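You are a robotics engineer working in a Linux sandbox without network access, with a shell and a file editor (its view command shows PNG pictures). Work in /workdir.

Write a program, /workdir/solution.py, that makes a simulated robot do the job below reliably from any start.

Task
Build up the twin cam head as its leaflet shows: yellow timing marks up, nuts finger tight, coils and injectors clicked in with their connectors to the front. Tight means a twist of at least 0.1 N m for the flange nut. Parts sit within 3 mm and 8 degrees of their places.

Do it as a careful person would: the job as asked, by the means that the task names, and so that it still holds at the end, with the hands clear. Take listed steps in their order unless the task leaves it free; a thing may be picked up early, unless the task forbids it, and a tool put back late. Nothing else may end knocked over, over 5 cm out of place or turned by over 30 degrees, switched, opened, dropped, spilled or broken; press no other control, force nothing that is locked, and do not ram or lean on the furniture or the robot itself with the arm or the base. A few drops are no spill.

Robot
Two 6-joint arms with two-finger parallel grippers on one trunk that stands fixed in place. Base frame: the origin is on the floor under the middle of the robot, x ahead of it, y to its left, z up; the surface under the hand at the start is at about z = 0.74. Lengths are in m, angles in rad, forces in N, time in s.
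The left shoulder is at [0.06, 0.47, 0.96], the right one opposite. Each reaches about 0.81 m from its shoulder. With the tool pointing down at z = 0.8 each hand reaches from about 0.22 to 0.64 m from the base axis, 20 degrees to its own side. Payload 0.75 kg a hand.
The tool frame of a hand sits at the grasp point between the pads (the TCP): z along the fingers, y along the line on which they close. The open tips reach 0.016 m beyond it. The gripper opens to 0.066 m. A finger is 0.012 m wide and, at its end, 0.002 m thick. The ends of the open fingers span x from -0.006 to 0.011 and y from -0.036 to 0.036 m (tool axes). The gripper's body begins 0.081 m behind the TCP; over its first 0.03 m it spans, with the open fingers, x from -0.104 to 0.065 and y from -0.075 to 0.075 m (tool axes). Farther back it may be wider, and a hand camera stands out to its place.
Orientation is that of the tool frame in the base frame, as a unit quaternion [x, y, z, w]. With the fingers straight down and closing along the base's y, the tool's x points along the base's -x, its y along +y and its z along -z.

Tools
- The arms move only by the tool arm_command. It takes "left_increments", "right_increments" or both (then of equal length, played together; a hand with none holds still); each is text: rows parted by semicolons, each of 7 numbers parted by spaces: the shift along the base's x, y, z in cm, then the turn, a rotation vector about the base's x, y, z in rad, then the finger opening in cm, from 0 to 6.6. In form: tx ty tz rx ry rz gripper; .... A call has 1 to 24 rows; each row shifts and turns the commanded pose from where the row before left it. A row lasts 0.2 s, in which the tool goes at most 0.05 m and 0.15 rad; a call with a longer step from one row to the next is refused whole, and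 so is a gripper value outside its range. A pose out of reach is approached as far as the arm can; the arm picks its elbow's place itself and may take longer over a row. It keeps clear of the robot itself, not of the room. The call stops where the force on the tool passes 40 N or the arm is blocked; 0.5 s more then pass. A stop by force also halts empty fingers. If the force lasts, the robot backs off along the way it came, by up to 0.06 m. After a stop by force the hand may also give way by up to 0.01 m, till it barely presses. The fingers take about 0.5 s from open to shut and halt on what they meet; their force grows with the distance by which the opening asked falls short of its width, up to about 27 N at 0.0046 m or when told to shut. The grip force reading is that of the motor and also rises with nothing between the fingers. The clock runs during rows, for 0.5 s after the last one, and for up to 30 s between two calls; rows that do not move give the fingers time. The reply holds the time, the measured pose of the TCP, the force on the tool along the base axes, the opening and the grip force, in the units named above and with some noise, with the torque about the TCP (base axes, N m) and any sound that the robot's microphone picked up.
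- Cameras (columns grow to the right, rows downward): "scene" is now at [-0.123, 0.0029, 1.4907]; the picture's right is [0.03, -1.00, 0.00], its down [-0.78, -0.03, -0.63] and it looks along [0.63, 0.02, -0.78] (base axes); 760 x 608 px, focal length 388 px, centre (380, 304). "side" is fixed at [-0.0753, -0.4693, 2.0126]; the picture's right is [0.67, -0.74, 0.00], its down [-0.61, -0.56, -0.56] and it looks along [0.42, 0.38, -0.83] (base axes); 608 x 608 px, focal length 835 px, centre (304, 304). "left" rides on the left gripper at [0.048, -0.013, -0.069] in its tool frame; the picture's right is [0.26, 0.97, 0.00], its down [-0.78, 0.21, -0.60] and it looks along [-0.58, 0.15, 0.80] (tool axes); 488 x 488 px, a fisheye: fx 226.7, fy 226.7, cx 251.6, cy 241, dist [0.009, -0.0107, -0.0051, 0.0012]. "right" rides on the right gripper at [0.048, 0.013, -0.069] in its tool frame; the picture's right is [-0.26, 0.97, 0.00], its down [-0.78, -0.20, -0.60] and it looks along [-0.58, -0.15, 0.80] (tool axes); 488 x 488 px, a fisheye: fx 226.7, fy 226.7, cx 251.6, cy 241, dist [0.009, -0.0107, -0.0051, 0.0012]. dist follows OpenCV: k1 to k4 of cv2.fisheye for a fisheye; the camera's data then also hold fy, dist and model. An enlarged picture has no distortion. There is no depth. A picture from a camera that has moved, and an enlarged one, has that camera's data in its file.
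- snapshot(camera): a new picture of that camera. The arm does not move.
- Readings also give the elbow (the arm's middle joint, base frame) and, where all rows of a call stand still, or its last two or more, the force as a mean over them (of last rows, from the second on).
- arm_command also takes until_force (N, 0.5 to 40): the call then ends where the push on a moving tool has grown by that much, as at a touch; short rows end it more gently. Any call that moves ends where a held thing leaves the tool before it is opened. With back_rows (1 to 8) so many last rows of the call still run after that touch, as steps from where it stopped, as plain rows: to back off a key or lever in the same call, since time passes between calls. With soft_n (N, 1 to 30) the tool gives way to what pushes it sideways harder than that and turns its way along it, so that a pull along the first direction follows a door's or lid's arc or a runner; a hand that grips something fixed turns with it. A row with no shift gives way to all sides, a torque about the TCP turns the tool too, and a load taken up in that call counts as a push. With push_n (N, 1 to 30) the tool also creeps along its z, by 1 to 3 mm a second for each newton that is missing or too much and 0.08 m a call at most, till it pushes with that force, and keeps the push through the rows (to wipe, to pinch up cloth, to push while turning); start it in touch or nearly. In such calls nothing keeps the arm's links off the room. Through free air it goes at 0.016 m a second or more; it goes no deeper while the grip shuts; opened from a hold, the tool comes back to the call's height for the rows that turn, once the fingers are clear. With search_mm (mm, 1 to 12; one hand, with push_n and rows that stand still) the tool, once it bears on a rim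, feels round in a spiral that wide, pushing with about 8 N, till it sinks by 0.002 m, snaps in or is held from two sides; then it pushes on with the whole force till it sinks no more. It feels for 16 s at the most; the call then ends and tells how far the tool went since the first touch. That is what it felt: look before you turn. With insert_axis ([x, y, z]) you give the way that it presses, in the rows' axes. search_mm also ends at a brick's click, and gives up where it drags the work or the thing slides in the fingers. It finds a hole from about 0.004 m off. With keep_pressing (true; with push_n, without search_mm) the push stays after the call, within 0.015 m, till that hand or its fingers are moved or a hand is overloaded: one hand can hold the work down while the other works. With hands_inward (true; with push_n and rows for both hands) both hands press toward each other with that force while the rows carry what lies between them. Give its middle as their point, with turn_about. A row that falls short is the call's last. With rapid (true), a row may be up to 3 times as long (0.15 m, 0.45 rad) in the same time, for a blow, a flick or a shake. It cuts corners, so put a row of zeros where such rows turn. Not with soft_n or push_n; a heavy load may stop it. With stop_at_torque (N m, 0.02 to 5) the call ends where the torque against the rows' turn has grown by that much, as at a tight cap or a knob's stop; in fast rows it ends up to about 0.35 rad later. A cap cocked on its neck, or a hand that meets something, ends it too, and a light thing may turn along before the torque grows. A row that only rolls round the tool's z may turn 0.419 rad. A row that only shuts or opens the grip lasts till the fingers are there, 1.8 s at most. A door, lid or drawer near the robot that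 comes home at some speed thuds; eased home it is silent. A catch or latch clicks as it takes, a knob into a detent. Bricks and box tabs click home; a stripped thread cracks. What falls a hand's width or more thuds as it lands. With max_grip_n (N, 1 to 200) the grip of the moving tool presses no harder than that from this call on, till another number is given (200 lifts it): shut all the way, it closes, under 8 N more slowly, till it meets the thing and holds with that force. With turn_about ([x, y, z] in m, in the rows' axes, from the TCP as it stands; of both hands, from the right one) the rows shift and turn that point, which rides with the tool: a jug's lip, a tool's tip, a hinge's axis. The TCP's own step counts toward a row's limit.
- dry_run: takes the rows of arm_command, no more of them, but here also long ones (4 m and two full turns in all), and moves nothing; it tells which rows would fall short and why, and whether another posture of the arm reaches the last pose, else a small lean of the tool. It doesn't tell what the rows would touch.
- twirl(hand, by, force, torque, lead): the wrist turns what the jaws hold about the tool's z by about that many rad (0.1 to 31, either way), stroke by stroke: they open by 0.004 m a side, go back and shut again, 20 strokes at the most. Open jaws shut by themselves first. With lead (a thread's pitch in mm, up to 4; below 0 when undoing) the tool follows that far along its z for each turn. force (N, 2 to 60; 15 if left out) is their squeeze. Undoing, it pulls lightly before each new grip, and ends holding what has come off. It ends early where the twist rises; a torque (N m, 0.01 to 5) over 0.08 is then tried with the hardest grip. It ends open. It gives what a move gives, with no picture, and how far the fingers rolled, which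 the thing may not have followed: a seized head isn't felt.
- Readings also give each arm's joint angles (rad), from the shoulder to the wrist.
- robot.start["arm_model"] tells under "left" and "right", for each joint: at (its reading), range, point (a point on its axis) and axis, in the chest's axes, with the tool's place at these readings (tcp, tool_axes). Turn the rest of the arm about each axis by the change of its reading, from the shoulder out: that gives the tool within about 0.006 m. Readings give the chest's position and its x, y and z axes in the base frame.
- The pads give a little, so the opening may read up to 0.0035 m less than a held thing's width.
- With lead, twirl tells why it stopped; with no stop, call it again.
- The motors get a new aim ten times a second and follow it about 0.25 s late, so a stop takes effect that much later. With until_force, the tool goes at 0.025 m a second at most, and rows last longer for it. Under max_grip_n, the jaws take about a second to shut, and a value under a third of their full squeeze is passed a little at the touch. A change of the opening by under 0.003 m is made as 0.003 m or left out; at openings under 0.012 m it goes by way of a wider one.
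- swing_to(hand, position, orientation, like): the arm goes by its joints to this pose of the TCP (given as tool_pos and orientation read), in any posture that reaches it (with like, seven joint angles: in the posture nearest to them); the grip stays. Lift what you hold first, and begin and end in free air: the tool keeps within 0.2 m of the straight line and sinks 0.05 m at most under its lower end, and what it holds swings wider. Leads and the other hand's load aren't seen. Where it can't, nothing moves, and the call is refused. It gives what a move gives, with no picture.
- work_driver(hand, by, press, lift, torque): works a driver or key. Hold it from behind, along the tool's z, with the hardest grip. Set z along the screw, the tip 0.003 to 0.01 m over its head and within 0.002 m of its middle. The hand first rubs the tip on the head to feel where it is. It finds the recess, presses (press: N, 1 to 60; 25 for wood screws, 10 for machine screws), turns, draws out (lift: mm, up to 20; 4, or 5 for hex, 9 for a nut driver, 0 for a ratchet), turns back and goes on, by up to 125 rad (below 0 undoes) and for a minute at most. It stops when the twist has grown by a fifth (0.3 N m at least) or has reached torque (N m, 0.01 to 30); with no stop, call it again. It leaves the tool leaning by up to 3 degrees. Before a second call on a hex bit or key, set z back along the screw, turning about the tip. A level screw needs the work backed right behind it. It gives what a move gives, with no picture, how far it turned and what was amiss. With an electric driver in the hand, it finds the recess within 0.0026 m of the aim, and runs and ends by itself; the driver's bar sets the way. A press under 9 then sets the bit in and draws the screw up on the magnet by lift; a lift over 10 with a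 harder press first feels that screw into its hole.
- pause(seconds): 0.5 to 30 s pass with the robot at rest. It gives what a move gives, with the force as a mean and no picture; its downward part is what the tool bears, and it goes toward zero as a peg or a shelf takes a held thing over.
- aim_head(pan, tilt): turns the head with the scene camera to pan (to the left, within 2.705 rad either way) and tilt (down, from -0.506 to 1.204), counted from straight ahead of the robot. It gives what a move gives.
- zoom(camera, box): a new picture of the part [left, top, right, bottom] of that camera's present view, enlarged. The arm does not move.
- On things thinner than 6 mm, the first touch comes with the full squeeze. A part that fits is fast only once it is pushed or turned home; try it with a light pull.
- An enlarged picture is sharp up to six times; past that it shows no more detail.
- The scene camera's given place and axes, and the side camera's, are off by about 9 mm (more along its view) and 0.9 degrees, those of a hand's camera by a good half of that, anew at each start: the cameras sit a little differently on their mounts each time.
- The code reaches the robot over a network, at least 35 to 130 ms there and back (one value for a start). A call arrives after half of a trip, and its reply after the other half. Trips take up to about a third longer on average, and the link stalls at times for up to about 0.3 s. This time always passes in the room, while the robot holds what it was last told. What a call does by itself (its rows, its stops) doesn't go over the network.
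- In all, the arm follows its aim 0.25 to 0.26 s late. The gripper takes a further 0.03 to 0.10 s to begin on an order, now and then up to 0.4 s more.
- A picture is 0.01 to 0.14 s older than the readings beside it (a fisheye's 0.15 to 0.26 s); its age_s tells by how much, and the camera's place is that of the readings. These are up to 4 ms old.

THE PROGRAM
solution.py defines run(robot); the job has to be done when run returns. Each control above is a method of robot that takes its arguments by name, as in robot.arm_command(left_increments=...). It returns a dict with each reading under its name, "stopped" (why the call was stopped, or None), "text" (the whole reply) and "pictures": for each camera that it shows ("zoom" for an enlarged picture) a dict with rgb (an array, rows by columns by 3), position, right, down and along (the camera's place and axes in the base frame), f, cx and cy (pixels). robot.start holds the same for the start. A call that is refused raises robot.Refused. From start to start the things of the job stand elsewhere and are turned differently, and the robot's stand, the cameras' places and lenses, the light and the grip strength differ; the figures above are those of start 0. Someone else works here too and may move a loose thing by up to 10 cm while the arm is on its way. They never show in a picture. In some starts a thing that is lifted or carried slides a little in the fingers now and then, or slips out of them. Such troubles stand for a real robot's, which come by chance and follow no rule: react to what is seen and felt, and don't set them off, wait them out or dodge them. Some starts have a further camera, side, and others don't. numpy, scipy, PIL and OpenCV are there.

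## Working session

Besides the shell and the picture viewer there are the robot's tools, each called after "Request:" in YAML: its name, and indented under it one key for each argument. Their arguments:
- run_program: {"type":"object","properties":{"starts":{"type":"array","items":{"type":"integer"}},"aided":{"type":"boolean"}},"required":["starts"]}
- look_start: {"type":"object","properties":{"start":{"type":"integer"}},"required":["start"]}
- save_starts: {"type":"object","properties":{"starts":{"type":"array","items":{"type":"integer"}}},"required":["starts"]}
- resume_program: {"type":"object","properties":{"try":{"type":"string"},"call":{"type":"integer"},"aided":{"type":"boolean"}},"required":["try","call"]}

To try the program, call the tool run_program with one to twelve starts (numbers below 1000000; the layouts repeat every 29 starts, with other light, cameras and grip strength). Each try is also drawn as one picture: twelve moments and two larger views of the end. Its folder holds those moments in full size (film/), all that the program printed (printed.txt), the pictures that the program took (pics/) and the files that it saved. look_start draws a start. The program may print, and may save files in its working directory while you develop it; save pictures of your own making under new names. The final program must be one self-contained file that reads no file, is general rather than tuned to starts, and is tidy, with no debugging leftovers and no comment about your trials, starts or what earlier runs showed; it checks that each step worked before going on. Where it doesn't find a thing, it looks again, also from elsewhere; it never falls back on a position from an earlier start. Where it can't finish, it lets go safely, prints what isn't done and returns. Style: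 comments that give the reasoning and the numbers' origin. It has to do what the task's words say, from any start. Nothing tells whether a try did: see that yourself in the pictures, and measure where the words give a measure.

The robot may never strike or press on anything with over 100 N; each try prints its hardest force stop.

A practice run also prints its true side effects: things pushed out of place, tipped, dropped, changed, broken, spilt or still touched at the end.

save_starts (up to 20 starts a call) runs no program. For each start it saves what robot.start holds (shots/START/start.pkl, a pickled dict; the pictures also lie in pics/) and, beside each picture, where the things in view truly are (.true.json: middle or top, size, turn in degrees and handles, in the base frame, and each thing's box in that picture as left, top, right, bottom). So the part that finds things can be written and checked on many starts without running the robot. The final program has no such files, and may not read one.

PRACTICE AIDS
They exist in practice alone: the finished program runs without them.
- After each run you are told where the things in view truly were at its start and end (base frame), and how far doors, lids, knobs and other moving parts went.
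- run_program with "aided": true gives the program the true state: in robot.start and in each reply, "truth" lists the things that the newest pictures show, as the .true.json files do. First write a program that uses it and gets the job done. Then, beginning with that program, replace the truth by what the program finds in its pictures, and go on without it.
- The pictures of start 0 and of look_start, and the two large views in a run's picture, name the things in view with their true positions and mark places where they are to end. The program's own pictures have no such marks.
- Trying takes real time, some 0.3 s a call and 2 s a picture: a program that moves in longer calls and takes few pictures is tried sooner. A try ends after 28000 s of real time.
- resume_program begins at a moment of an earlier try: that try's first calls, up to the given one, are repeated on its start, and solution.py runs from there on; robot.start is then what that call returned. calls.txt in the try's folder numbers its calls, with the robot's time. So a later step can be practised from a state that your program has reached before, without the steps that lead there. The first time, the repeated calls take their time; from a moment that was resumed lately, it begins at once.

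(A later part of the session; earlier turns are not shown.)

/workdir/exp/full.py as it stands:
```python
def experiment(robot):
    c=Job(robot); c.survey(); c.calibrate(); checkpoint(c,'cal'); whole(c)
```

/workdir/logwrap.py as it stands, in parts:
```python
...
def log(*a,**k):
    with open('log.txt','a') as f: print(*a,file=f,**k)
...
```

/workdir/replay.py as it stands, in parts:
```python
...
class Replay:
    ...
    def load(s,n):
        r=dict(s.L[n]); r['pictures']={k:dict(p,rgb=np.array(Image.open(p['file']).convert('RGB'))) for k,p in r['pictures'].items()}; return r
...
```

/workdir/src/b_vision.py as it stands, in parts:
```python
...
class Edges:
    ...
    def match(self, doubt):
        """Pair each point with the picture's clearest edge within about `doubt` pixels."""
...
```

```bash
cd /workdir && python3 - <<'E'
import pickle,re,collections
for r in ('041_start4','041_start0','041_start3'):
    L=pickle.load(open(f'runs/{r}/log.pkl','rb'))
    if r.endswith('4'): print([d['text'] for d in L if d['n']==482][0])
    for d in L:
        if d['call']=='arm_command':
            ls=[l for l in d['text'].split('\n') if not re.match(r'^(t:|left_|right_|chest|head pan)',l)]
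            if any(ls) : print(r,d['n'],ls)
E
```

```text
t: 888.8
left_tool_pos: [0.3137, 0.002, 0.7739]
left_orientation: [-0.002, 0.899, -0.012, 0.438]
left_force: [-2.1, 5.8, 3.9]
left_ft_torque: [0.11, -0.03, 0.06]
left_gripper_width: 0.0277
left_grip_force: 0.0
left_joint angles: [1.367, 0.853, 0.0, 1.518, -1.197, 0.967, 2.203]
left_elbow: [0.114, 0.2101, 1.1119]
left hand out of reach, approached as far as the arm can: row 1 (row 1: the arm would meet the robot's body; short by 0.005 m and 0.0 rad)
right_tool_pos: [0.278, -0.4354, 0.946]
right_orientation: [-0.083, 0.996, 0.039, 0.016]
right_force: [2.0, 2.1, -1.8]
right_ft_torque: [0.02, -0.1, -0.06]
right_gripper_width: 0.0262
right_grip_force: 0.0
right_joint angles: [0.087, -0.407, 0.0, 2.367, 0.084, 1.152, -0.112]
right_elbow: [-0.0031, -0.476, 1.259]
left joints allow a turn about the tool's z of: [0.0, -0.698]
chest position: [0.0001, 0.0001, 0.96]
chest axes: [[1.0, 0.0, 0.0], [0.0, 1.0, 0.0], [0.0, 0.0, 1.0]]
head pan, tilt: [0.002, 0.85]
041_start4 1 ["left joints allow a turn about the tool's z of: [2.967, -2.967]"]
041_start4 2 ["right joints allow a turn about the tool's z of: [2.967, -2.967]"]
041_start4 8 ["left joints allow a turn about the tool's z of: [2.967, -2.967]"]
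041_start4 10 ["left joints allow a turn about the tool's z of: [2.967, -2.967]"]
041_start4 12 ["left joints allow a turn about the tool's z of: [2.967, -2.967]"]
041_start4 14 ["left joints allow a turn about the tool's z of: [2.967, -2.967]"]
041_start4 16 ["left joints allow a turn about the tool's z of: [2.967, -3.142]"]
041_start4 18 ["left joints allow a turn about the tool's z of: [2.443, -3.665]"]
041_start4 20 ["left joints allow a turn about the tool's z of: [2.967, -2.967]"]
041_start4 21 ["right joints allow a turn about the tool's z of: [2.967, -2.967]"]
041_start4 23 ["right joints allow a turn about the tool's z of: [2.967, -2.967]"]
041_start4 25 ["right joints allow a turn about the tool's z of: [2.967, -2.967]"]
041_start4 27 ["right joints allow a turn about the tool's z of: [2.793, -3.316]"]
041_start4 29 ["right joints allow a turn about the tool's z of: [3.316, -2.618]"]
041_start4 31 ["right joints allow a turn about the tool's z of: [2.793, -3.142]"]
041_start4 33 ["right joints allow a turn about the tool's z of: [3.142, -2.793]"]
041_start4 34 ["left joints allow a turn about the tool's z of: [1.222, -4.712]"]
041_start4 37 ["left joints allow a turn about the tool's z of: [1.222, -4.887]"]
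041_start4 38 ["left joints allow a turn about the tool's z of: [1.047, -4.887]"]
041_start4 39 ["left joints allow a turn about the tool's z of: [1.047, -4.887]"]
041_start4 40 ["left joints allow a turn about the tool's z of: [1.222, -4.887]"]
041_start4 41 ["left joints allow a turn about the tool's z of: [1.222, -4.887]"]
041_start4 42 ["left joints allow a turn about the tool's z of: [1.222, -4.712]"]
041_start4 43 ["left joints allow a turn about the tool's z of: [2.618, -3.316]"]
041_start4 46 ["left joints allow a turn about the tool's z of: [2.618, -3.316]"]
041_start4 47 ["left joints allow a turn about the tool's z of: [2.618, -3.316]"]
041_start4 48 ["left joints allow a turn about the tool's z of: [2.618, -3.316]"]
041_start4 49 ["left joints allow a turn about the tool's z of: [2.618, -3.316]"]
041_start4 50 ["left joints allow a turn about the tool's z of: [2.618, -3.316]"]
041_start4 51 ["left joints allow a turn about the tool's z of: [2.618, -3.316]"]
041_start4 52 ["left joints allow a turn about the tool's z of: [2.618, -3.316]"]
041_start4 53 ["left joints allow a turn about the tool's z of: [2.618, -3.316]"]
041_start4 54 ["left joints allow a turn about the tool's z of: [2.618, -3.316]"]
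041_start4 55 ["left joints allow a turn about the tool's z of: [2.793, -3.316]"]
041_start4 58 ["left joints allow a turn about the tool's z of: [4.887, -1.222]"]
041_start4 61 ["left joints allow a turn about the tool's z of: [4.887, -1.047]"]
041_start4 62 ["left joints allow a turn about the tool's z of: [4.887, -1.047]"]
041_start4 63 ["left joints allow a turn about the tool's z of: [4.887, -1.047]"]
041_start4 64 ["left joints allow a turn about the tool's z of: [4.887, -1.047]"]
041_start4 65 ["left joints allow a turn about the tool's z of: [4.887, -1.047]"]
041_start4 66 ["left joints allow a turn about the tool's z of: [4.887, -1.047]"]
041_start4 67 ["left joints allow a turn about the tool's z of: [4.887, -1.222]"]
041_start4 68 ["left joints allow a turn about the tool's z of: [4.887, -1.222]"]
041_start4 69 ["left joints allow a turn about the tool's z of: [4.887, -1.222]"]
041_start4 70 ["left joints allow a turn about the tool's z of: [4.712, -1.222]"]
041_start4 71 ["left joints allow a turn about the tool's z of: [2.094, -3.84]"]
041_start4 72 ["left joints allow a turn about the tool's z of: [2.094, -3.84]"]
041_start4 75 ["left joints allow a turn about the tool's z of: [2.094, -3.84]"]
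041_start4 76 ["left joints allow a turn about the tool's z of: [2.094, -3.84]"]
041_start4 77 ["left joints allow a turn about the tool's z of: [2.094, -3.84]"]
041_start4 78 ["left joints allow a turn about the tool's z of: [2.094, -3.84]"]
041_start4 79 ["left joints allow a turn about the tool's z of: [2.094, -3.84]"]
041_start4 80 ["left joints allow a turn about the tool's z of: [2.094, -3.84]"]
041_start4 81 ["left joints allow a turn about the tool's z of: [2.094, -3.84]"]
041_start4 82 ["left joints allow a turn about the tool's z of: [2.094, -3.84]"]
041_start4 83 ["left joints allow a turn about the tool's z of: [2.094, -3.84]"]
041_start4 84 ["left joints allow a turn about the tool's z of: [2.094, -3.84]"]
041_start4 85 ["left joints allow a turn about the tool's z of: [2.094, -3.84]"]
041_start4 86 ["left joints allow a turn about the tool's z of: [2.094, -3.84]"]
041_start4 87 ["left joints allow a turn about the tool's z of: [2.269, -3.84]"]
041_start4 88 ["left joints allow a turn about the tool's z of: [2.269, -3.84]"]
041_start4 89 ["left joints allow a turn about the tool's z of: [2.269, -3.665]"]
041_start4 92 ["left joints allow a turn about the tool's z of: [1.571, -4.363]"]
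041_start4 95 ["left joints allow a turn about the tool's z of: [1.571, -4.363]"]
041_start4 96 ["left joints allow a turn about the tool's z of: [1.571, -4.538]"]
041_start4 97 ["left joints allow a turn about the tool's z of: [1.571, -4.538]"]
041_start4 98 ["left joints allow a turn about the tool's z of: [1.571, -4.538]"]
041_start4 99 ["left joints allow a turn about the tool's z of: [1.571, -4.538]"]
041_start4 100 ["left joints allow a turn about the tool's z of: [1.571, -4.538]"]
041_start4 101 ["left joints allow a turn about the tool's z of: [1.571, -4.363]"]
041_start4 102 ["left joints allow a turn about the tool's z of: [2.967, -2.967]"]
041_start4 105 ["left joints allow a turn about the tool's z of: [2.967, -2.967]"]
041_start4 106 ["left joints allow a turn about the tool's z of: [2.967, -2.967]"]
041_start4 107 ["left joints allow a turn about the tool's z of: [2.967, -2.967]"]
041_start4 108 ["left joints allow a turn about the tool's z of: [2.967, -2.967]"]
041_start4 109 ["left joints allow a turn about the tool's z of: [2.967, -2.967]"]
041_start4 110 ["left joints allow a turn about the tool's z of: [2.967, -2.967]"]
041_start4 111 ["left joints allow a turn about the tool's z of: [2.967, -2.967]"]
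041_start4 112 ["left joints allow a turn about the tool's z of: [2.967, -2.967]"]
041_start4 113 ["left joints allow a turn about the tool's z of: [2.967, -2.967]"]
041_start4 114 ["left joints allow a turn about the tool's z of: [2.967, -2.967]"]
041_start4 115 ["left joints allow a turn about the tool's z of: [2.967, -2.967]"]
041_start4 116 ["left joints allow a turn about the tool's z of: [2.967, -2.967]"]
041_start4 117 ["left joints allow a turn about the tool's z of: [2.967, -2.967]"]
041_start4 118 ["left joints allow a turn about the tool's z of: [2.967, -2.967]"]
041_start4 119 ["left joints allow a turn about the tool's z of: [2.967, -2.967]"]
041_start4 120 ["left joints allow a turn about the tool's z of: [2.967, -2.967]"]
041_start4 121 ["left joints allow a turn about the tool's z of: [2.967, -2.967]"]
041_start4 124 ["left joints allow a turn about the tool's z of: [3.491, -2.618]"]
041_start4 127 ["left joints allow a turn about the tool's z of: [3.491, -2.618]"]
041_start4 128 ["left joints allow a turn about the tool's z of: [3.491, -2.618]"]
041_start4 129 ["left joints allow a turn about the tool's z of: [3.491, -2.618]"]
041_start4 130 ["left joints allow a turn about the tool's z of: [3.491, -2.618]"]
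041_start4 131 ["left joints allow a turn about the tool's z of: [3.491, -2.618]"]
041_start4 132 ["left joints allow a turn about the tool's z of: [3.316, -2.793]"]
041_start4 135 ["left joints allow a turn about the tool's z of: [3.316, -2.793]"]
041_start4 136 ["left joints allow a turn about the tool's z of: [3.316, -2.793]"]
041_start4 137 ["left joints allow a turn about the tool's z of: [3.316, -2.793]"]
041_start4 138 ["left joints allow a turn about the tool's z of: [3.316, -2.793]"]
041_start4 139 ["left joints allow a turn about the tool's z of: [3.316, -2.793]"]
041_start4 140 ["left joints allow a turn about the tool's z of: [3.316, -2.793]"]
041_start4 141 ["left joints allow a turn about the tool's z of: [3.316, -2.793]"]
041_start4 142 ["left joints allow a turn about the tool's z of: [3.316, -2.793]"]
041_start4 143 ["left joints allow a turn about the tool's z of: [3.316, -2.793]"]
041_start4 144 ["left joints allow a turn about the tool's z of: [3.316, -2.793]"]
041_start4 145 ["left joints allow a turn about the tool's z of: [3.316, -2.793]"]
041_start4 146 ["left joints allow a turn about the tool's z of: [3.316, -2.793]"]
041_start4 147 ["left joints allow a turn about the tool's z of: [3.316, -2.793]"]
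041_start4 148 ["left joints allow a turn about the tool's z of: [3.316, -2.793]"]
041_start4 149 ["left joints allow a turn about the tool's z of: [3.316, -2.793]"]
041_start4 150 ["left joints allow a turn about the tool's z of: [3.316, -2.793]"]
041_start4 151 ["left joints allow a turn about the tool's z of: [3.142, -2.793]"]
041_start4 154 ["left joints allow a turn about the tool's z of: [1.745, -4.363]"]
041_start4 157 ["left joints allow a turn about the tool's z of: [1.571, -4.363]"]
041_start4 158 ["left joints allow a turn about the tool's z of: [1.571, -4.363]"]
041_start4 159 ["left joints allow a turn about the tool's z of: [1.571, -4.363]"]
041_start4 160 ["left joints allow a turn about the tool's z of: [1.571, -4.363]"]
041_start4 161 ["left joints allow a turn about the tool's z of: [1.571, -4.363]"]
041_start4 162 ["left joints allow a turn about the tool's z of: [2.443, -3.491]"]
041_start4 165 ["left joints allow a turn about the tool's z of: [2.443, -3.491]"]
041_start4 166 ["left joints allow a turn about the tool's z of: [2.443, -3.491]"]
041_start4 167 ["left joints allow a turn about the tool's z of: [2.443, -3.491]"]
041_start4 168 ["left joints allow a turn about the tool's z of: [2.443, -3.491]"]
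041_start4 169 ["left joints allow a turn about the tool's z of: [2.443, -3.491]"]
041_start4 170 ["left joints allow a turn about the tool's z of: [2.443, -3.491]"]
041_start4 171 ["left joints allow a turn about the tool's z of: [2.443, -3.491]"]
041_start4 172 ["left joints allow a turn about the tool's z of: [2.443, -3.491]"]
041_start4 173 ["left joints allow a turn about the tool's z of: [2.443, -3.491]"]
041_start4 174 ["left joints allow a turn about the tool's z of: [2.443, -3.491]"]
041_start4 175 ["left joints allow a turn about the tool's z of: [2.443, -3.491]"]
041_start4 176 ["left joints allow a turn about the tool's z of: [2.443, -3.491]"]
041_start4 179 ["left joints allow a turn about the tool's z of: [4.363, -1.571]"]
041_start4 182 ["left joints allow a turn about the tool's z of: [4.363, -1.571]"]
041_start4 183 ["left joints allow a turn about the tool's z of: [4.363, -1.571]"]
041_start4 184 ["left joints allow a turn about the tool's z of: [4.363, -1.571]"]
041_start4 185 ["left joints allow a turn about the tool's z of: [4.538, -1.571]"]
041_start4 186 ["left joints allow a turn about the tool's z of: [4.363, -1.571]"]
041_start4 187 ["left joints allow a turn about the tool's z of: [4.363, -1.571]"]
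041_start4 188 ["left joints allow a turn about the tool's z of: [4.363, -1.571]"]
041_start4 189 ["left joints allow a turn about the tool's z of: [2.793, -3.142]"]
041_start4 190 ["left joints allow a turn about the tool's z of: [2.793, -3.142]"]
041_start4 193 ["left joints allow a turn about the tool's z of: [2.793, -3.142]"]
041_start4 194 ["left joints allow a turn about the tool's z of: [2.793, -3.142]"]
041_start4 195 ["left joints allow a turn about the tool's z of: [2.793, -3.142]"]
041_start4 196 ["left joints allow a turn about the tool's z of: [2.793, -3.142]"]
041_start4 197 ["left joints allow a turn about the tool's z of: [2.793, -3.142]"]
041_start4 198 ["left joints allow a turn about the tool's z of: [2.793, -3.142]"]
041_start4 199 ["left joints allow a turn about the tool's z of: [2.793, -3.142]"]
041_start4 200 ["left joints allow a turn about the tool's z of: [2.793, -3.142]"]
041_start4 201 ["left joints allow a turn about the tool's z of: [2.793, -3.142]"]
041_start4 202 ["left joints allow a turn about the tool's z of: [2.793, -3.142]"]
041_start4 203 ["left joints allow a turn about the tool's z of: [2.793, -3.142]"]
041_start4 206 ["left joints allow a turn about the tool's z of: [3.142, -2.793]"]
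041_start4 209 ["left joints allow a turn about the tool's z of: [3.142, -2.793]"]
041_start4 210 ["left joints allow a turn about the tool's z of: [3.142, -2.793]"]
041_start4 211 ["left joints allow a turn about the tool's z of: [3.142, -2.793]"]
041_start4 212 ["left joints allow a turn about the tool's z of: [3.142, -2.793]"]
041_start4 213 ["left joints allow a turn about the tool's z of: [3.142, -2.793]"]
041_start4 214 ["left joints allow a turn about the tool's z of: [3.142, -2.793]"]
041_start4 215 ["left joints allow a turn about the tool's z of: [3.142, -2.793]"]
041_start4 216 ["left joints allow a turn about the tool's z of: [3.142, -2.967]"]
041_start4 219 ["left joints allow a turn about the tool's z of: [3.142, -2.967]"]
041_start4 220 ["left joints allow a turn about the tool's z of: [3.142, -2.967]"]
041_start4 221 ["left joints allow a turn about the tool's z of: [3.142, -2.967]"]
041_start4 222 ["left joints allow a turn about the tool's z of: [3.142, -2.967]"]
041_start4 223 ["left joints allow a turn about the tool's z of: [3.142, -2.967]"]
041_start4 224 ["left joints allow a turn about the tool's z of: [3.142, -2.967]"]
041_start4 225 ["left joints allow a turn about the tool's z of: [3.142, -2.967]"]
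041_start4 226 ["left joints allow a turn about the tool's z of: [3.142, -2.967]"]
041_start4 227 ["left joints allow a turn about the tool's z of: [3.142, -2.967]"]
041_start4 230 ["left joints allow a turn about the tool's z of: [2.967, -2.967]"]
< truncated lines 194-1153 >
...41_start3 311 ["right joints allow a turn about the tool's z of: [2.269, -0.873]"]
041_start3 312 ["right joints allow a turn about the tool's z of: [2.269, -0.873]"]
041_start3 313 ["right joints allow a turn about the tool's z of: [2.269, -0.698]"]
041_start3 314 ["right joints allow a turn about the tool's z of: [2.269, -0.698]"]
041_start3 315 ["right joints allow a turn about the tool's z of: [2.443, -0.698]"]
041_start3 316 ["right joints allow a turn about the tool's z of: [3.142, -2.967]"]
041_start3 318 ["left joints allow a turn about the tool's z of: [0.698, -2.967]"]
041_start3 320 ["left joints allow a turn about the tool's z of: [0.698, -2.793]"]
041_start3 321 ["left joints allow a turn about the tool's z of: [0.873, -2.793]"]
041_start3 322 ["left joints allow a turn about the tool's z of: [1.047, -2.793]"]
041_start3 323 ["left joints allow a turn about the tool's z of: [3.142, -2.793]"]
041_start3 324 ["left joints allow a turn about the tool's z of: [3.142, -2.793]"]
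041_start3 325 ["left joints allow a turn about the tool's z of: [3.142, -2.793]"]
041_start3 326 ["left joints allow a turn about the tool's z of: [3.142, -2.793]"]
041_start3 327 ["left joints allow a turn about the tool's z of: [2.793, -3.316]"]
041_start3 328 ["left joints allow a turn about the tool's z of: [2.269, -3.665]"]
041_start3 330 ["left joints allow a turn about the tool's z of: [2.269, -3.84]"]
041_start3 331 ["left joints allow a turn about the tool's z of: [2.269, -3.84]"]
041_start3 332 ["left joints allow a turn about the tool's z of: [2.269, -3.84]"]
041_start3 333 ["left joints allow a turn about the tool's z of: [2.269, -3.84]"]
041_start3 334 ["left joints allow a turn about the tool's z of: [2.269, -3.84]"]
041_start3 335 ["left joints allow a turn about the tool's z of: [2.269, -3.84]"]
041_start3 336 ["left joints allow a turn about the tool's z of: [2.269, -3.665]"]
041_start3 337 ["left joints allow a turn about the tool's z of: [2.269, -3.665]"]
041_start3 338 ["left joints allow a turn about the tool's z of: [2.269, -3.665]"]
041_start3 339 ["left joints allow a turn about the tool's z of: [2.269, -3.665]"]
041_start3 340 ["left joints allow a turn about the tool's z of: [2.269, -3.665]"]
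041_start3 342 ["left joints allow a turn about the tool's z of: [2.967, -2.967]"]
041_start3 344 ["right joints allow a turn about the tool's z of: [3.84, -2.094]"]
041_start3 346 ["right joints allow a turn about the tool's z of: [3.84, -2.094]"]
041_start3 347 ["right joints allow a turn about the tool's z of: [3.84, -2.094]"]
041_start3 348 ["right joints allow a turn about the tool's z of: [3.84, -2.094]"]
041_start3 349 ["right joints allow a turn about the tool's z of: [3.84, -2.094]"]
041_start3 350 ["right joints allow a turn about the tool's z of: [3.84, -2.094]"]
041_start3 351 ["right joints allow a turn about the tool's z of: [3.84, -2.094]"]
041_start3 352 ["right joints allow a turn about the tool's z of: [3.84, -2.094]"]
041_start3 353 ["right joints allow a turn about the tool's z of: [3.84, -2.094]"]
041_start3 354 ["right joints allow a turn about the tool's z of: [4.538, -1.396]"]
041_start3 356 ["right joints allow a turn about the tool's z of: [4.538, -1.396]"]
041_start3 357 ["right joints allow a turn about the tool's z of: [4.538, -1.396]"]
041_start3 358 ["right joints allow a turn about the tool's z of: [4.538, -1.396]"]
041_start3 359 ["right joints allow a turn about the tool's z of: [4.538, -1.396]"]
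041_start3 360 ["right joints allow a turn about the tool's z of: [4.538, -1.396]"]
041_start3 361 ["right joints allow a turn about the tool's z of: [4.538, -1.396]"]
041_start3 362 ["right joints allow a turn about the tool's z of: [4.538, -1.396]"]
041_start3 363 ["right joints allow a turn about the tool's z of: [4.538, -1.396]"]
041_start3 364 ["right joints allow a turn about the tool's z of: [3.142, -2.967]"]
041_start3 365 ["right joints allow a turn about the tool's z of: [3.142, -2.967]"]
041_start3 367 ["left joints allow a turn about the tool's z of: [1.745, -0.873]"]
041_start3 369 ["left joints allow a turn about the tool's z of: [1.745, -0.873]"]
041_start3 370 ["left joints allow a turn about the tool's z of: [1.571, -0.873]"]
041_start3 371 ["left joints allow a turn about the tool's z of: [1.571, -0.873]"]
041_start3 372 ["left joints allow a turn about the tool's z of: [1.571, -0.873]"]
041_start3 373 ["left joints allow a turn about the tool's z of: [1.571, -0.873]"]
041_start3 374 ["left joints allow a turn about the tool's z of: [1.571, -0.873]"]
041_start3 375 ["left joints allow a turn about the tool's z of: [1.571, -0.873]"]
041_start3 376 ["left joints allow a turn about the tool's z of: [1.92, -0.873]"]
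041_start3 377 ["left joints allow a turn about the tool's z of: [4.189, -1.745]"]
041_start3 378 ["left joints allow a turn about the tool's z of: [4.014, -1.92]"]
041_start3 380 ["left joints allow a turn about the tool's z of: [4.189, -1.92]"]
041_start3 381 ["left joints allow a turn about the tool's z of: [4.189, -1.92]"]
041_start3 382 ["left joints allow a turn about the tool's z of: [4.189, -1.92]"]
041_start3 383 ["left joints allow a turn about the tool's z of: [4.189, -1.92]"]
041_start3 384 ["left joints allow a turn about the tool's z of: [4.189, -1.92]"]
041_start3 385 ["left joints allow a turn about the tool's z of: [4.189, -1.92]"]
041_start3 386 ["left joints allow a turn about the tool's z of: [4.189, -1.92]"]
041_start3 387 ["left joints allow a turn about the tool's z of: [4.014, -1.92]"]
041_start3 388 ["left joints allow a turn about the tool's z of: [4.014, -1.92]"]
041_start3 389 ["left joints allow a turn about the tool's z of: [4.014, -1.92]"]
041_start3 390 ["left joints allow a turn about the tool's z of: [4.189, -1.92]"]
041_start3 391 ["left joints allow a turn about the tool's z of: [4.189, -1.92]"]
041_start3 392 ["left joints allow a turn about the tool's z of: [4.189, -1.92]"]
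041_start3 393 ["left joints allow a turn about the tool's z of: [4.189, -1.745]"]
041_start3 394 ["left joints allow a turn about the tool's z of: [4.189, -1.745]"]
041_start3 395 ["left joints allow a turn about the tool's z of: [4.189, -1.745]"]
041_start3 396 ["left joints allow a turn about the tool's z of: [4.189, -1.745]"]
041_start3 397 ["left joints allow a turn about the tool's z of: [4.189, -1.92]"]
041_start3 398 ["left joints allow a turn about the tool's z of: [4.189, -1.92]"]
041_start3 399 ["left joints allow a turn about the tool's z of: [4.014, -1.92]"]
041_start3 401 ["left joints allow a turn about the tool's z of: [2.967, -2.967]"]
041_start3 403 ["right joints allow a turn about the tool's z of: [3.84, -2.094]"]
041_start3 405 ["right joints allow a turn about the tool's z of: [3.84, -2.094]"]
041_start3 406 ["right joints allow a turn about the tool's z of: [3.84, -2.094]"]
041_start3 407 ["right joints allow a turn about the tool's z of: [3.84, -2.094]"]
041_start3 408 ["right joints allow a turn about the tool's z of: [3.84, -2.094]"]
041_start3 409 ["right joints allow a turn about the tool's z of: [3.84, -2.094]"]
041_start3 410 ["right joints allow a turn about the tool's z of: [4.014, -2.094]"]
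041_start3 411 ["right joints allow a turn about the tool's z of: [4.014, -2.094]"]
041_start3 412 ["right joints allow a turn about the tool's z of: [3.84, -2.094]"]
041_start3 413 ["right joints allow a turn about the tool's z of: [3.84, -2.094]"]
041_start3 414 ["right joints allow a turn about the tool's z of: [4.538, -1.396]"]
041_start3 416 ["right joints allow a turn about the tool's z of: [4.538, -1.396]"]
041_start3 417 ["right joints allow a turn about the tool's z of: [4.538, -1.396]"]
041_start3 418 ["right joints allow a turn about the tool's z of: [4.538, -1.396]"]
041_start3 419 ["right joints allow a turn about the tool's z of: [4.538, -1.396]"]
041_start3 420 ["right joints allow a turn about the tool's z of: [4.538, -1.396]"]
041_start3 421 ["right joints allow a turn about the tool's z of: [4.538, -1.396]"]
041_start3 422 ["right joints allow a turn about the tool's z of: [4.538, -1.396]"]
041_start3 423 ["right joints allow a turn about the tool's z of: [4.538, -1.396]"]
041_start3 424 ["right joints allow a turn about the tool's z of: [4.538, -1.396]"]
041_start3 425 ["right joints allow a turn about the tool's z of: [3.142, -2.967]"]
041_start3 426 ["right joints allow a turn about the tool's z of: [3.142, -2.967]"]
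041_start3 428 ["left joints allow a turn about the tool's z of: [3.665, -2.269]"]
041_start3 430 ["left joints allow a turn about the tool's z of: [3.665, -2.269]"]
041_start3 431 ["left joints allow a turn about the tool's z of: [3.665, -2.269]"]
041_start3 432 ["left joints allow a turn about the tool's z of: [3.665, -2.269]"]
041_start3 433 ["left joints allow a turn about the tool's z of: [3.665, -2.269]"]
041_start3 434 ["left joints allow a turn about the tool's z of: [3.665, -2.269]"]
041_start3 435 ["left joints allow a turn about the tool's z of: [3.665, -2.269]"]
041_start3 436 ["left joints allow a turn about the tool's z of: [3.665, -2.269]"]
041_start3 437 ["left joints allow a turn about the tool's z of: [3.491, -2.443]"]
041_start3 438 ["left joints allow a turn about the tool's z of: [3.491, -2.443]"]
041_start3 440 ["left joints allow a turn about the tool's z of: [3.491, -2.443]"]
041_start3 441 ["left joints allow a turn about the tool's z of: [3.491, -2.443]"]
041_start3 442 ["left joints allow a turn about the tool's z of: [3.491, -2.443]"]
041_start3 443 ["left joints allow a turn about the tool's z of: [3.491, -2.443]"]
041_start3 444 ["left joints allow a turn about the tool's z of: [3.491, -2.443]"]
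041_start3 445 ["left joints allow a turn about the tool's z of: [3.491, -2.443]"]
041_start3 446 ["left joints allow a turn about the tool's z of: [3.491, -2.443]"]
041_start3 447 ["left joints allow a turn about the tool's z of: [3.491, -2.443]"]
041_start3 448 ["left joints allow a turn about the tool's z of: [3.491, -2.443]"]
041_start3 449 ["left joints allow a turn about the tool's z of: [3.491, -2.443]"]
041_start3 450 ["left joints allow a turn about the tool's z of: [3.491, -2.443]"]
041_start3 451 ["left joints allow a turn about the tool's z of: [3.491, -2.443]"]
041_start3 452 ["left joints allow a turn about the tool's z of: [3.491, -2.443]"]
041_start3 454 ["left joints allow a turn about the tool's z of: [2.967, -2.967]"]
041_start3 456 ["right joints allow a turn about the tool's z of: [3.491, -2.443]"]
041_start3 459 ["right joints allow a turn about the tool's z of: [3.491, -2.618]"]
041_start3 460 ["right joints allow a turn about the tool's z of: [3.491, -2.618]"]
041_start3 461 ["right joints allow a turn about the tool's z of: [3.491, -2.618]"]
041_start3 462 ["right joints allow a turn about the tool's z of: [3.491, -2.618]"]
041_start3 463 ["right joints allow a turn about the tool's z of: [3.491, -2.618]"]
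041_start3 464 ["right joints allow a turn about the tool's z of: [2.967, -2.967]"]
041_start3 467 ["right joints allow a turn about the tool's z of: [2.967, -2.967]"]
041_start3 468 ["right joints allow a turn about the tool's z of: [2.967, -2.967]"]
041_start3 469 ["right joints allow a turn about the tool's z of: [2.967, -2.967]"]
041_start3 470 ["right joints allow a turn about the tool's z of: [2.967, -2.967]"]
041_start3 471 ["right joints allow a turn about the tool's z of: [2.967, -2.967]"]
041_start3 472 ["right joints allow a turn about the tool's z of: [2.967, -2.967]"]
041_start3 473 ["right joints allow a turn about the tool's z of: [3.142, -2.967]"]
041_start3 475 ["left joints allow a turn about the tool's z of: [2.618, -0.873]"]
041_start3 478 ["left joints allow a turn about the tool's z of: [2.618, -0.873]"]
041_start3 479 ["left joints allow a turn about the tool's z of: [5.061, -0.873]"]
041_start3 480 ["left joints allow a turn about the tool's z of: [5.061, -0.873]"]
041_start3 481 ["left joints allow a turn about the tool's z of: [5.061, -0.873]"]
041_start3 482 ["left joints allow a turn about the tool's z of: [5.061, -0.873]"]
041_start3 483 ["left joints allow a turn about the tool's z of: [5.061, -0.873]"]
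041_start3 484 ["left joints allow a turn about the tool's z of: [5.061, -0.873]"]
041_start3 485 ["left joints allow a turn about the tool's z of: [5.061, -0.873]"]
041_start3 486 ["left joints allow a turn about the tool's z of: [5.061, -0.873]"]
041_start3 487 ["left joints allow a turn about the tool's z of: [5.061, -0.873]"]
041_start3 488 ["left joints allow a turn about the tool's z of: [2.967, -2.967]"]
041_start3 491 ["left joints allow a turn about the tool's z of: [2.967, -2.967]"]
041_start3 492 ["left joints allow a turn about the tool's z of: [2.967, -2.967]"]
041_start3 493 ["left joints allow a turn about the tool's z of: [2.967, -2.967]"]
041_start3 494 ["left joints allow a turn about the tool's z of: [2.967, -2.967]"]
041_start3 495 ["left joints allow a turn about the tool's z of: [2.967, -2.967]"]
041_start3 496 ["left joints allow a turn about the tool's z of: [2.967, -2.967]"]
041_start3 499 ["left joints allow a turn about the tool's z of: [2.967, -2.967]"]
041_start3 500 ["left joints allow a turn about the tool's z of: [2.967, -2.967]"]
041_start3 511 ["right joints allow a turn about the tool's z of: [3.491, -2.618]"]
041_start3 514 ["right joints allow a turn about the tool's z of: [3.491, -2.443]"]
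041_start3 515 ["right joints allow a turn about the tool's z of: [3.491, -2.443]"]
041_start3 516 ["right joints allow a turn about the tool's z of: [3.491, -2.443]"]
041_start3 517 ["right joints allow a turn about the tool's z of: [3.491, -2.443]"]
041_start3 518 ["right joints allow a turn about the tool's z of: [3.491, -2.443]"]
041_start3 519 ["right joints allow a turn about the tool's z of: [3.491, -2.618]"]
041_start3 520 ["right joints allow a turn about the tool's z of: [3.491, -2.443]"]
041_start3 521 ["right joints allow a turn about the tool's z of: [3.491, -2.443]"]
041_start3 522 ["right joints allow a turn about the tool's z of: [3.491, -2.443]"]
041_start3 523 ["right joints allow a turn about the tool's z of: [3.491, -2.618]"]
041_start3 524 ["right joints allow a turn about the tool's z of: [3.491, -2.618]", 'stops so far: 1, the hardest at 50 N', 'stopped in row 5 (right hand): the force on the tool passed its limit at 50 N (the readings are from after the stop); the commanded pose is now the measured one']
041_start3 525 ["right joints allow a turn about the tool's z of: [3.491, -2.618]", 'stops so far: 1, the hardest at 50 N']
041_start3 526 ["right joints allow a turn about the tool's z of: [3.491, -2.618]", 'stops so far: 2, the hardest at 50 N', 'stopped in row 3 (right hand): the force on the tool passed its limit at 40 N (the readings are from after the stop); the commanded pose is now the measured one']
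```

```bash
cd /workdir && ls && wc -l src/*.py exp/base.py exp/full.py logwrap.py && cat mk.sh && cat src/a_geom.py src/d_kin.py
```

```text
__pycache__
an1.py
an10.py
an11.py
an12.py
an13.py
an14.py
an15.py
an2.py
an3.py
an4.py
an5.py
an6.py
an7.py
an8.py
an9.py
ansl.py
calls.py
dev.py
exp
lib0.py
logwrap.py
m0.py
m1.py
m2.py
m3.py
m4.py
m5.py
m6.py
m7.py
m8.py
m9.py
mk.sh
montage.py
old
pics
pm.py
replay.py
runs
s1.py
s2.py
s3.py
shots
solution.py
src
start0
t1.py
t2.py
tmp
   88 src/a_geom.py
  366 src/b_vision.py
  182 src/c_shapes.py
   58 src/d_kin.py
  383 src/e_arm.py
   34 src/f_look.py
   87 src/g_plan.py
  116 src/g_survey.py
   88 src/h_parts.py
  252 src/i_cell.py
  245 src/j_job.py
   29 exp/base.py
    2 exp/full.py
   39 logwrap.py
 1969 total
#!/bin/bash
# mk.sh exp/eN.py : sources up to y_, the experiment and the logging wrapper
cd /workdir; cat src/[a-y]_*.py "$@" logwrap.py > solution.py; python3 -m py_compile solution.py
import itertools

import cv2
import numpy as np
from scipy.fft import fft2, ifft2
from scipy.linalg import block_diag
from scipy.spatial.transform import Rotation

# Lengths are in mm and angles in rad throughout; the robot's metres and centimetres
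# appear only where it is called.  A pose is a 4 x 4 matrix.
DEG = np.pi / 180
X, Y, Z = np.eye(3)


def unit(v):
    v = np.asarray(v, float)
    return v / np.maximum(np.linalg.norm(v, axis=-1, keepdims=True), 1e-12)


def rot(vector):
    return Rotation.from_rotvec(np.array(vector, float)).as_matrix()


def rotvec(matrix):
    return Rotation.from_matrix(matrix).as_rotvec()


def pose(position=(0, 0, 0), matrix=np.eye(3)):
    T = np.eye(4)
    T[:3, :3], T[:3, 3] = matrix, position
    return T


def shift(x=0.0, y=0.0, z=0.0):
    return pose((x, y, z))


def turn(vector):
    return pose(matrix=rot(vector))


def inv(T):
    return pose(-T[:3, :3].T @ T[:3, 3], T[:3, :3].T)


def apply(T, points):
    return np.asarray(points, float) @ T[:3, :3].T + T[:3, 3]


def from_six(v):
    return pose(v[:3], rot(v[3:]))


def to_six(T):
    return np.r_[T[:3, 3], rotvec(T[:3, :3])]


def yaw_of(T):
    return np.arctan2(T[1, 0], T[0, 0])


def wrap(angle, period=2 * np.pi):
    return (angle + period / 2) % period - period / 2


def lean_of(T):
    """Angle between a pose's z and the vertical."""
    return np.arccos(np.clip(T[2, 2], -1, 1))


def squared(matrix):
    """The rotation nearest to a matrix of rounded numbers."""
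    u, _, vt = np.linalg.svd(matrix)
    return u @ vt


def difference(A, B):
    """The shift and the turn, in the room's axes, that take pose B to pose A."""
    return np.r_[A[:3, 3] - B[:3, 3], rotvec(A[:3, :3] @ B[:3, :3].T)]


def moved(T, by):
    return pose(T[:3, 3] + by[:3], rot(by[3:]) @ T[:3, :3])


def about(point, angle):
    """The turn about the vertical through a point."""
    return shift(*point) @ turn(angle * Z) @ shift(*-np.array(point))


# ---------------------------------------------------------------- kinematics

JOINTS = [0, 1, 3, 4, 5, 6]     # the readings list seven joints, of which this arm has six
DOWN = np.diag([-1.0, 1.0, -1.0])


def aim(azimuth, tilt=0.0):
    """Fingers closing level, tipped from straight down towards the azimuth."""
    return rot(azimuth * Z) @ rot(-tilt * Y) @ DOWN


def azimuth_of(hand):
    return np.arctan2(-hand[0, 1], hand[1, 1])


class Kinematics:
    def __init__(self, model, chest):
        self.at = np.array(model["at"])[JOINTS]
        self.low, self.high = np.array(model["range"])[JOINTS].T
        self.points = apply(chest, np.array(model["point"])[JOINTS] * 1000)
        self.axes = unit(np.array(model["axis"])[JOINTS]) @ chest[:3, :3].T
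        self.crosses = np.array([np.cross(axis, np.eye(3)).T for axis in self.axes])
        self.tool = chest @ pose(np.array(model["tcp"]) * 1000, squared(np.array(model["tool_axes"]).T))
        self.shoulder = self.points[1]

    def bearing(self, point):
        return np.arctan2(*(point - self.shoulder)[1::-1])

    def chain(self, q):
        """The tool's pose at these joint angles, and a point on each joint's axis and its direction."""
        T, points, axes = np.eye(4), [], []
        for point, axis, K, angle in zip(self.points, self.axes, self.crosses, q - self.at):
            points.append(apply(T, point))
            axes.append(T[:3, :3] @ axis)
            R = np.eye(3) + np.sin(angle) * K + (1 - np.cos(angle)) * K @ K
            T = T @ pose(point - R @ point, R)
        return T @ self.tool, np.array(points), np.array(axes)

    def forward(self, q):
        return self.chain(q)[0]

    def jacobian(self, q):
        T, points, axes = self.chain(q)
        return T, np.hstack([np.cross(axes, T[:3, 3] - points), axes]).T

    def inverse(self, goal, q):
        """Joint angles near q that reach the goal, or None."""
        q, weight = np.array(q, float), np.array([1, 1, 1, 200, 200, 200.0])
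        for _ in range(60):
            T, J = self.jacobian(q)
            miss, J = weight * difference(goal, T), J * weight[:, None]
            if np.abs(miss).max() < 0.005:
                return q if np.all((q > self.low) & (q < self.high)) else None
            step = np.linalg.solve(J.T @ J + np.eye(6) * (0.01 + np.linalg.norm(miss)), J.T @ miss)
            q += step / max(1, np.abs(step).max() / 0.4)
        return None
```

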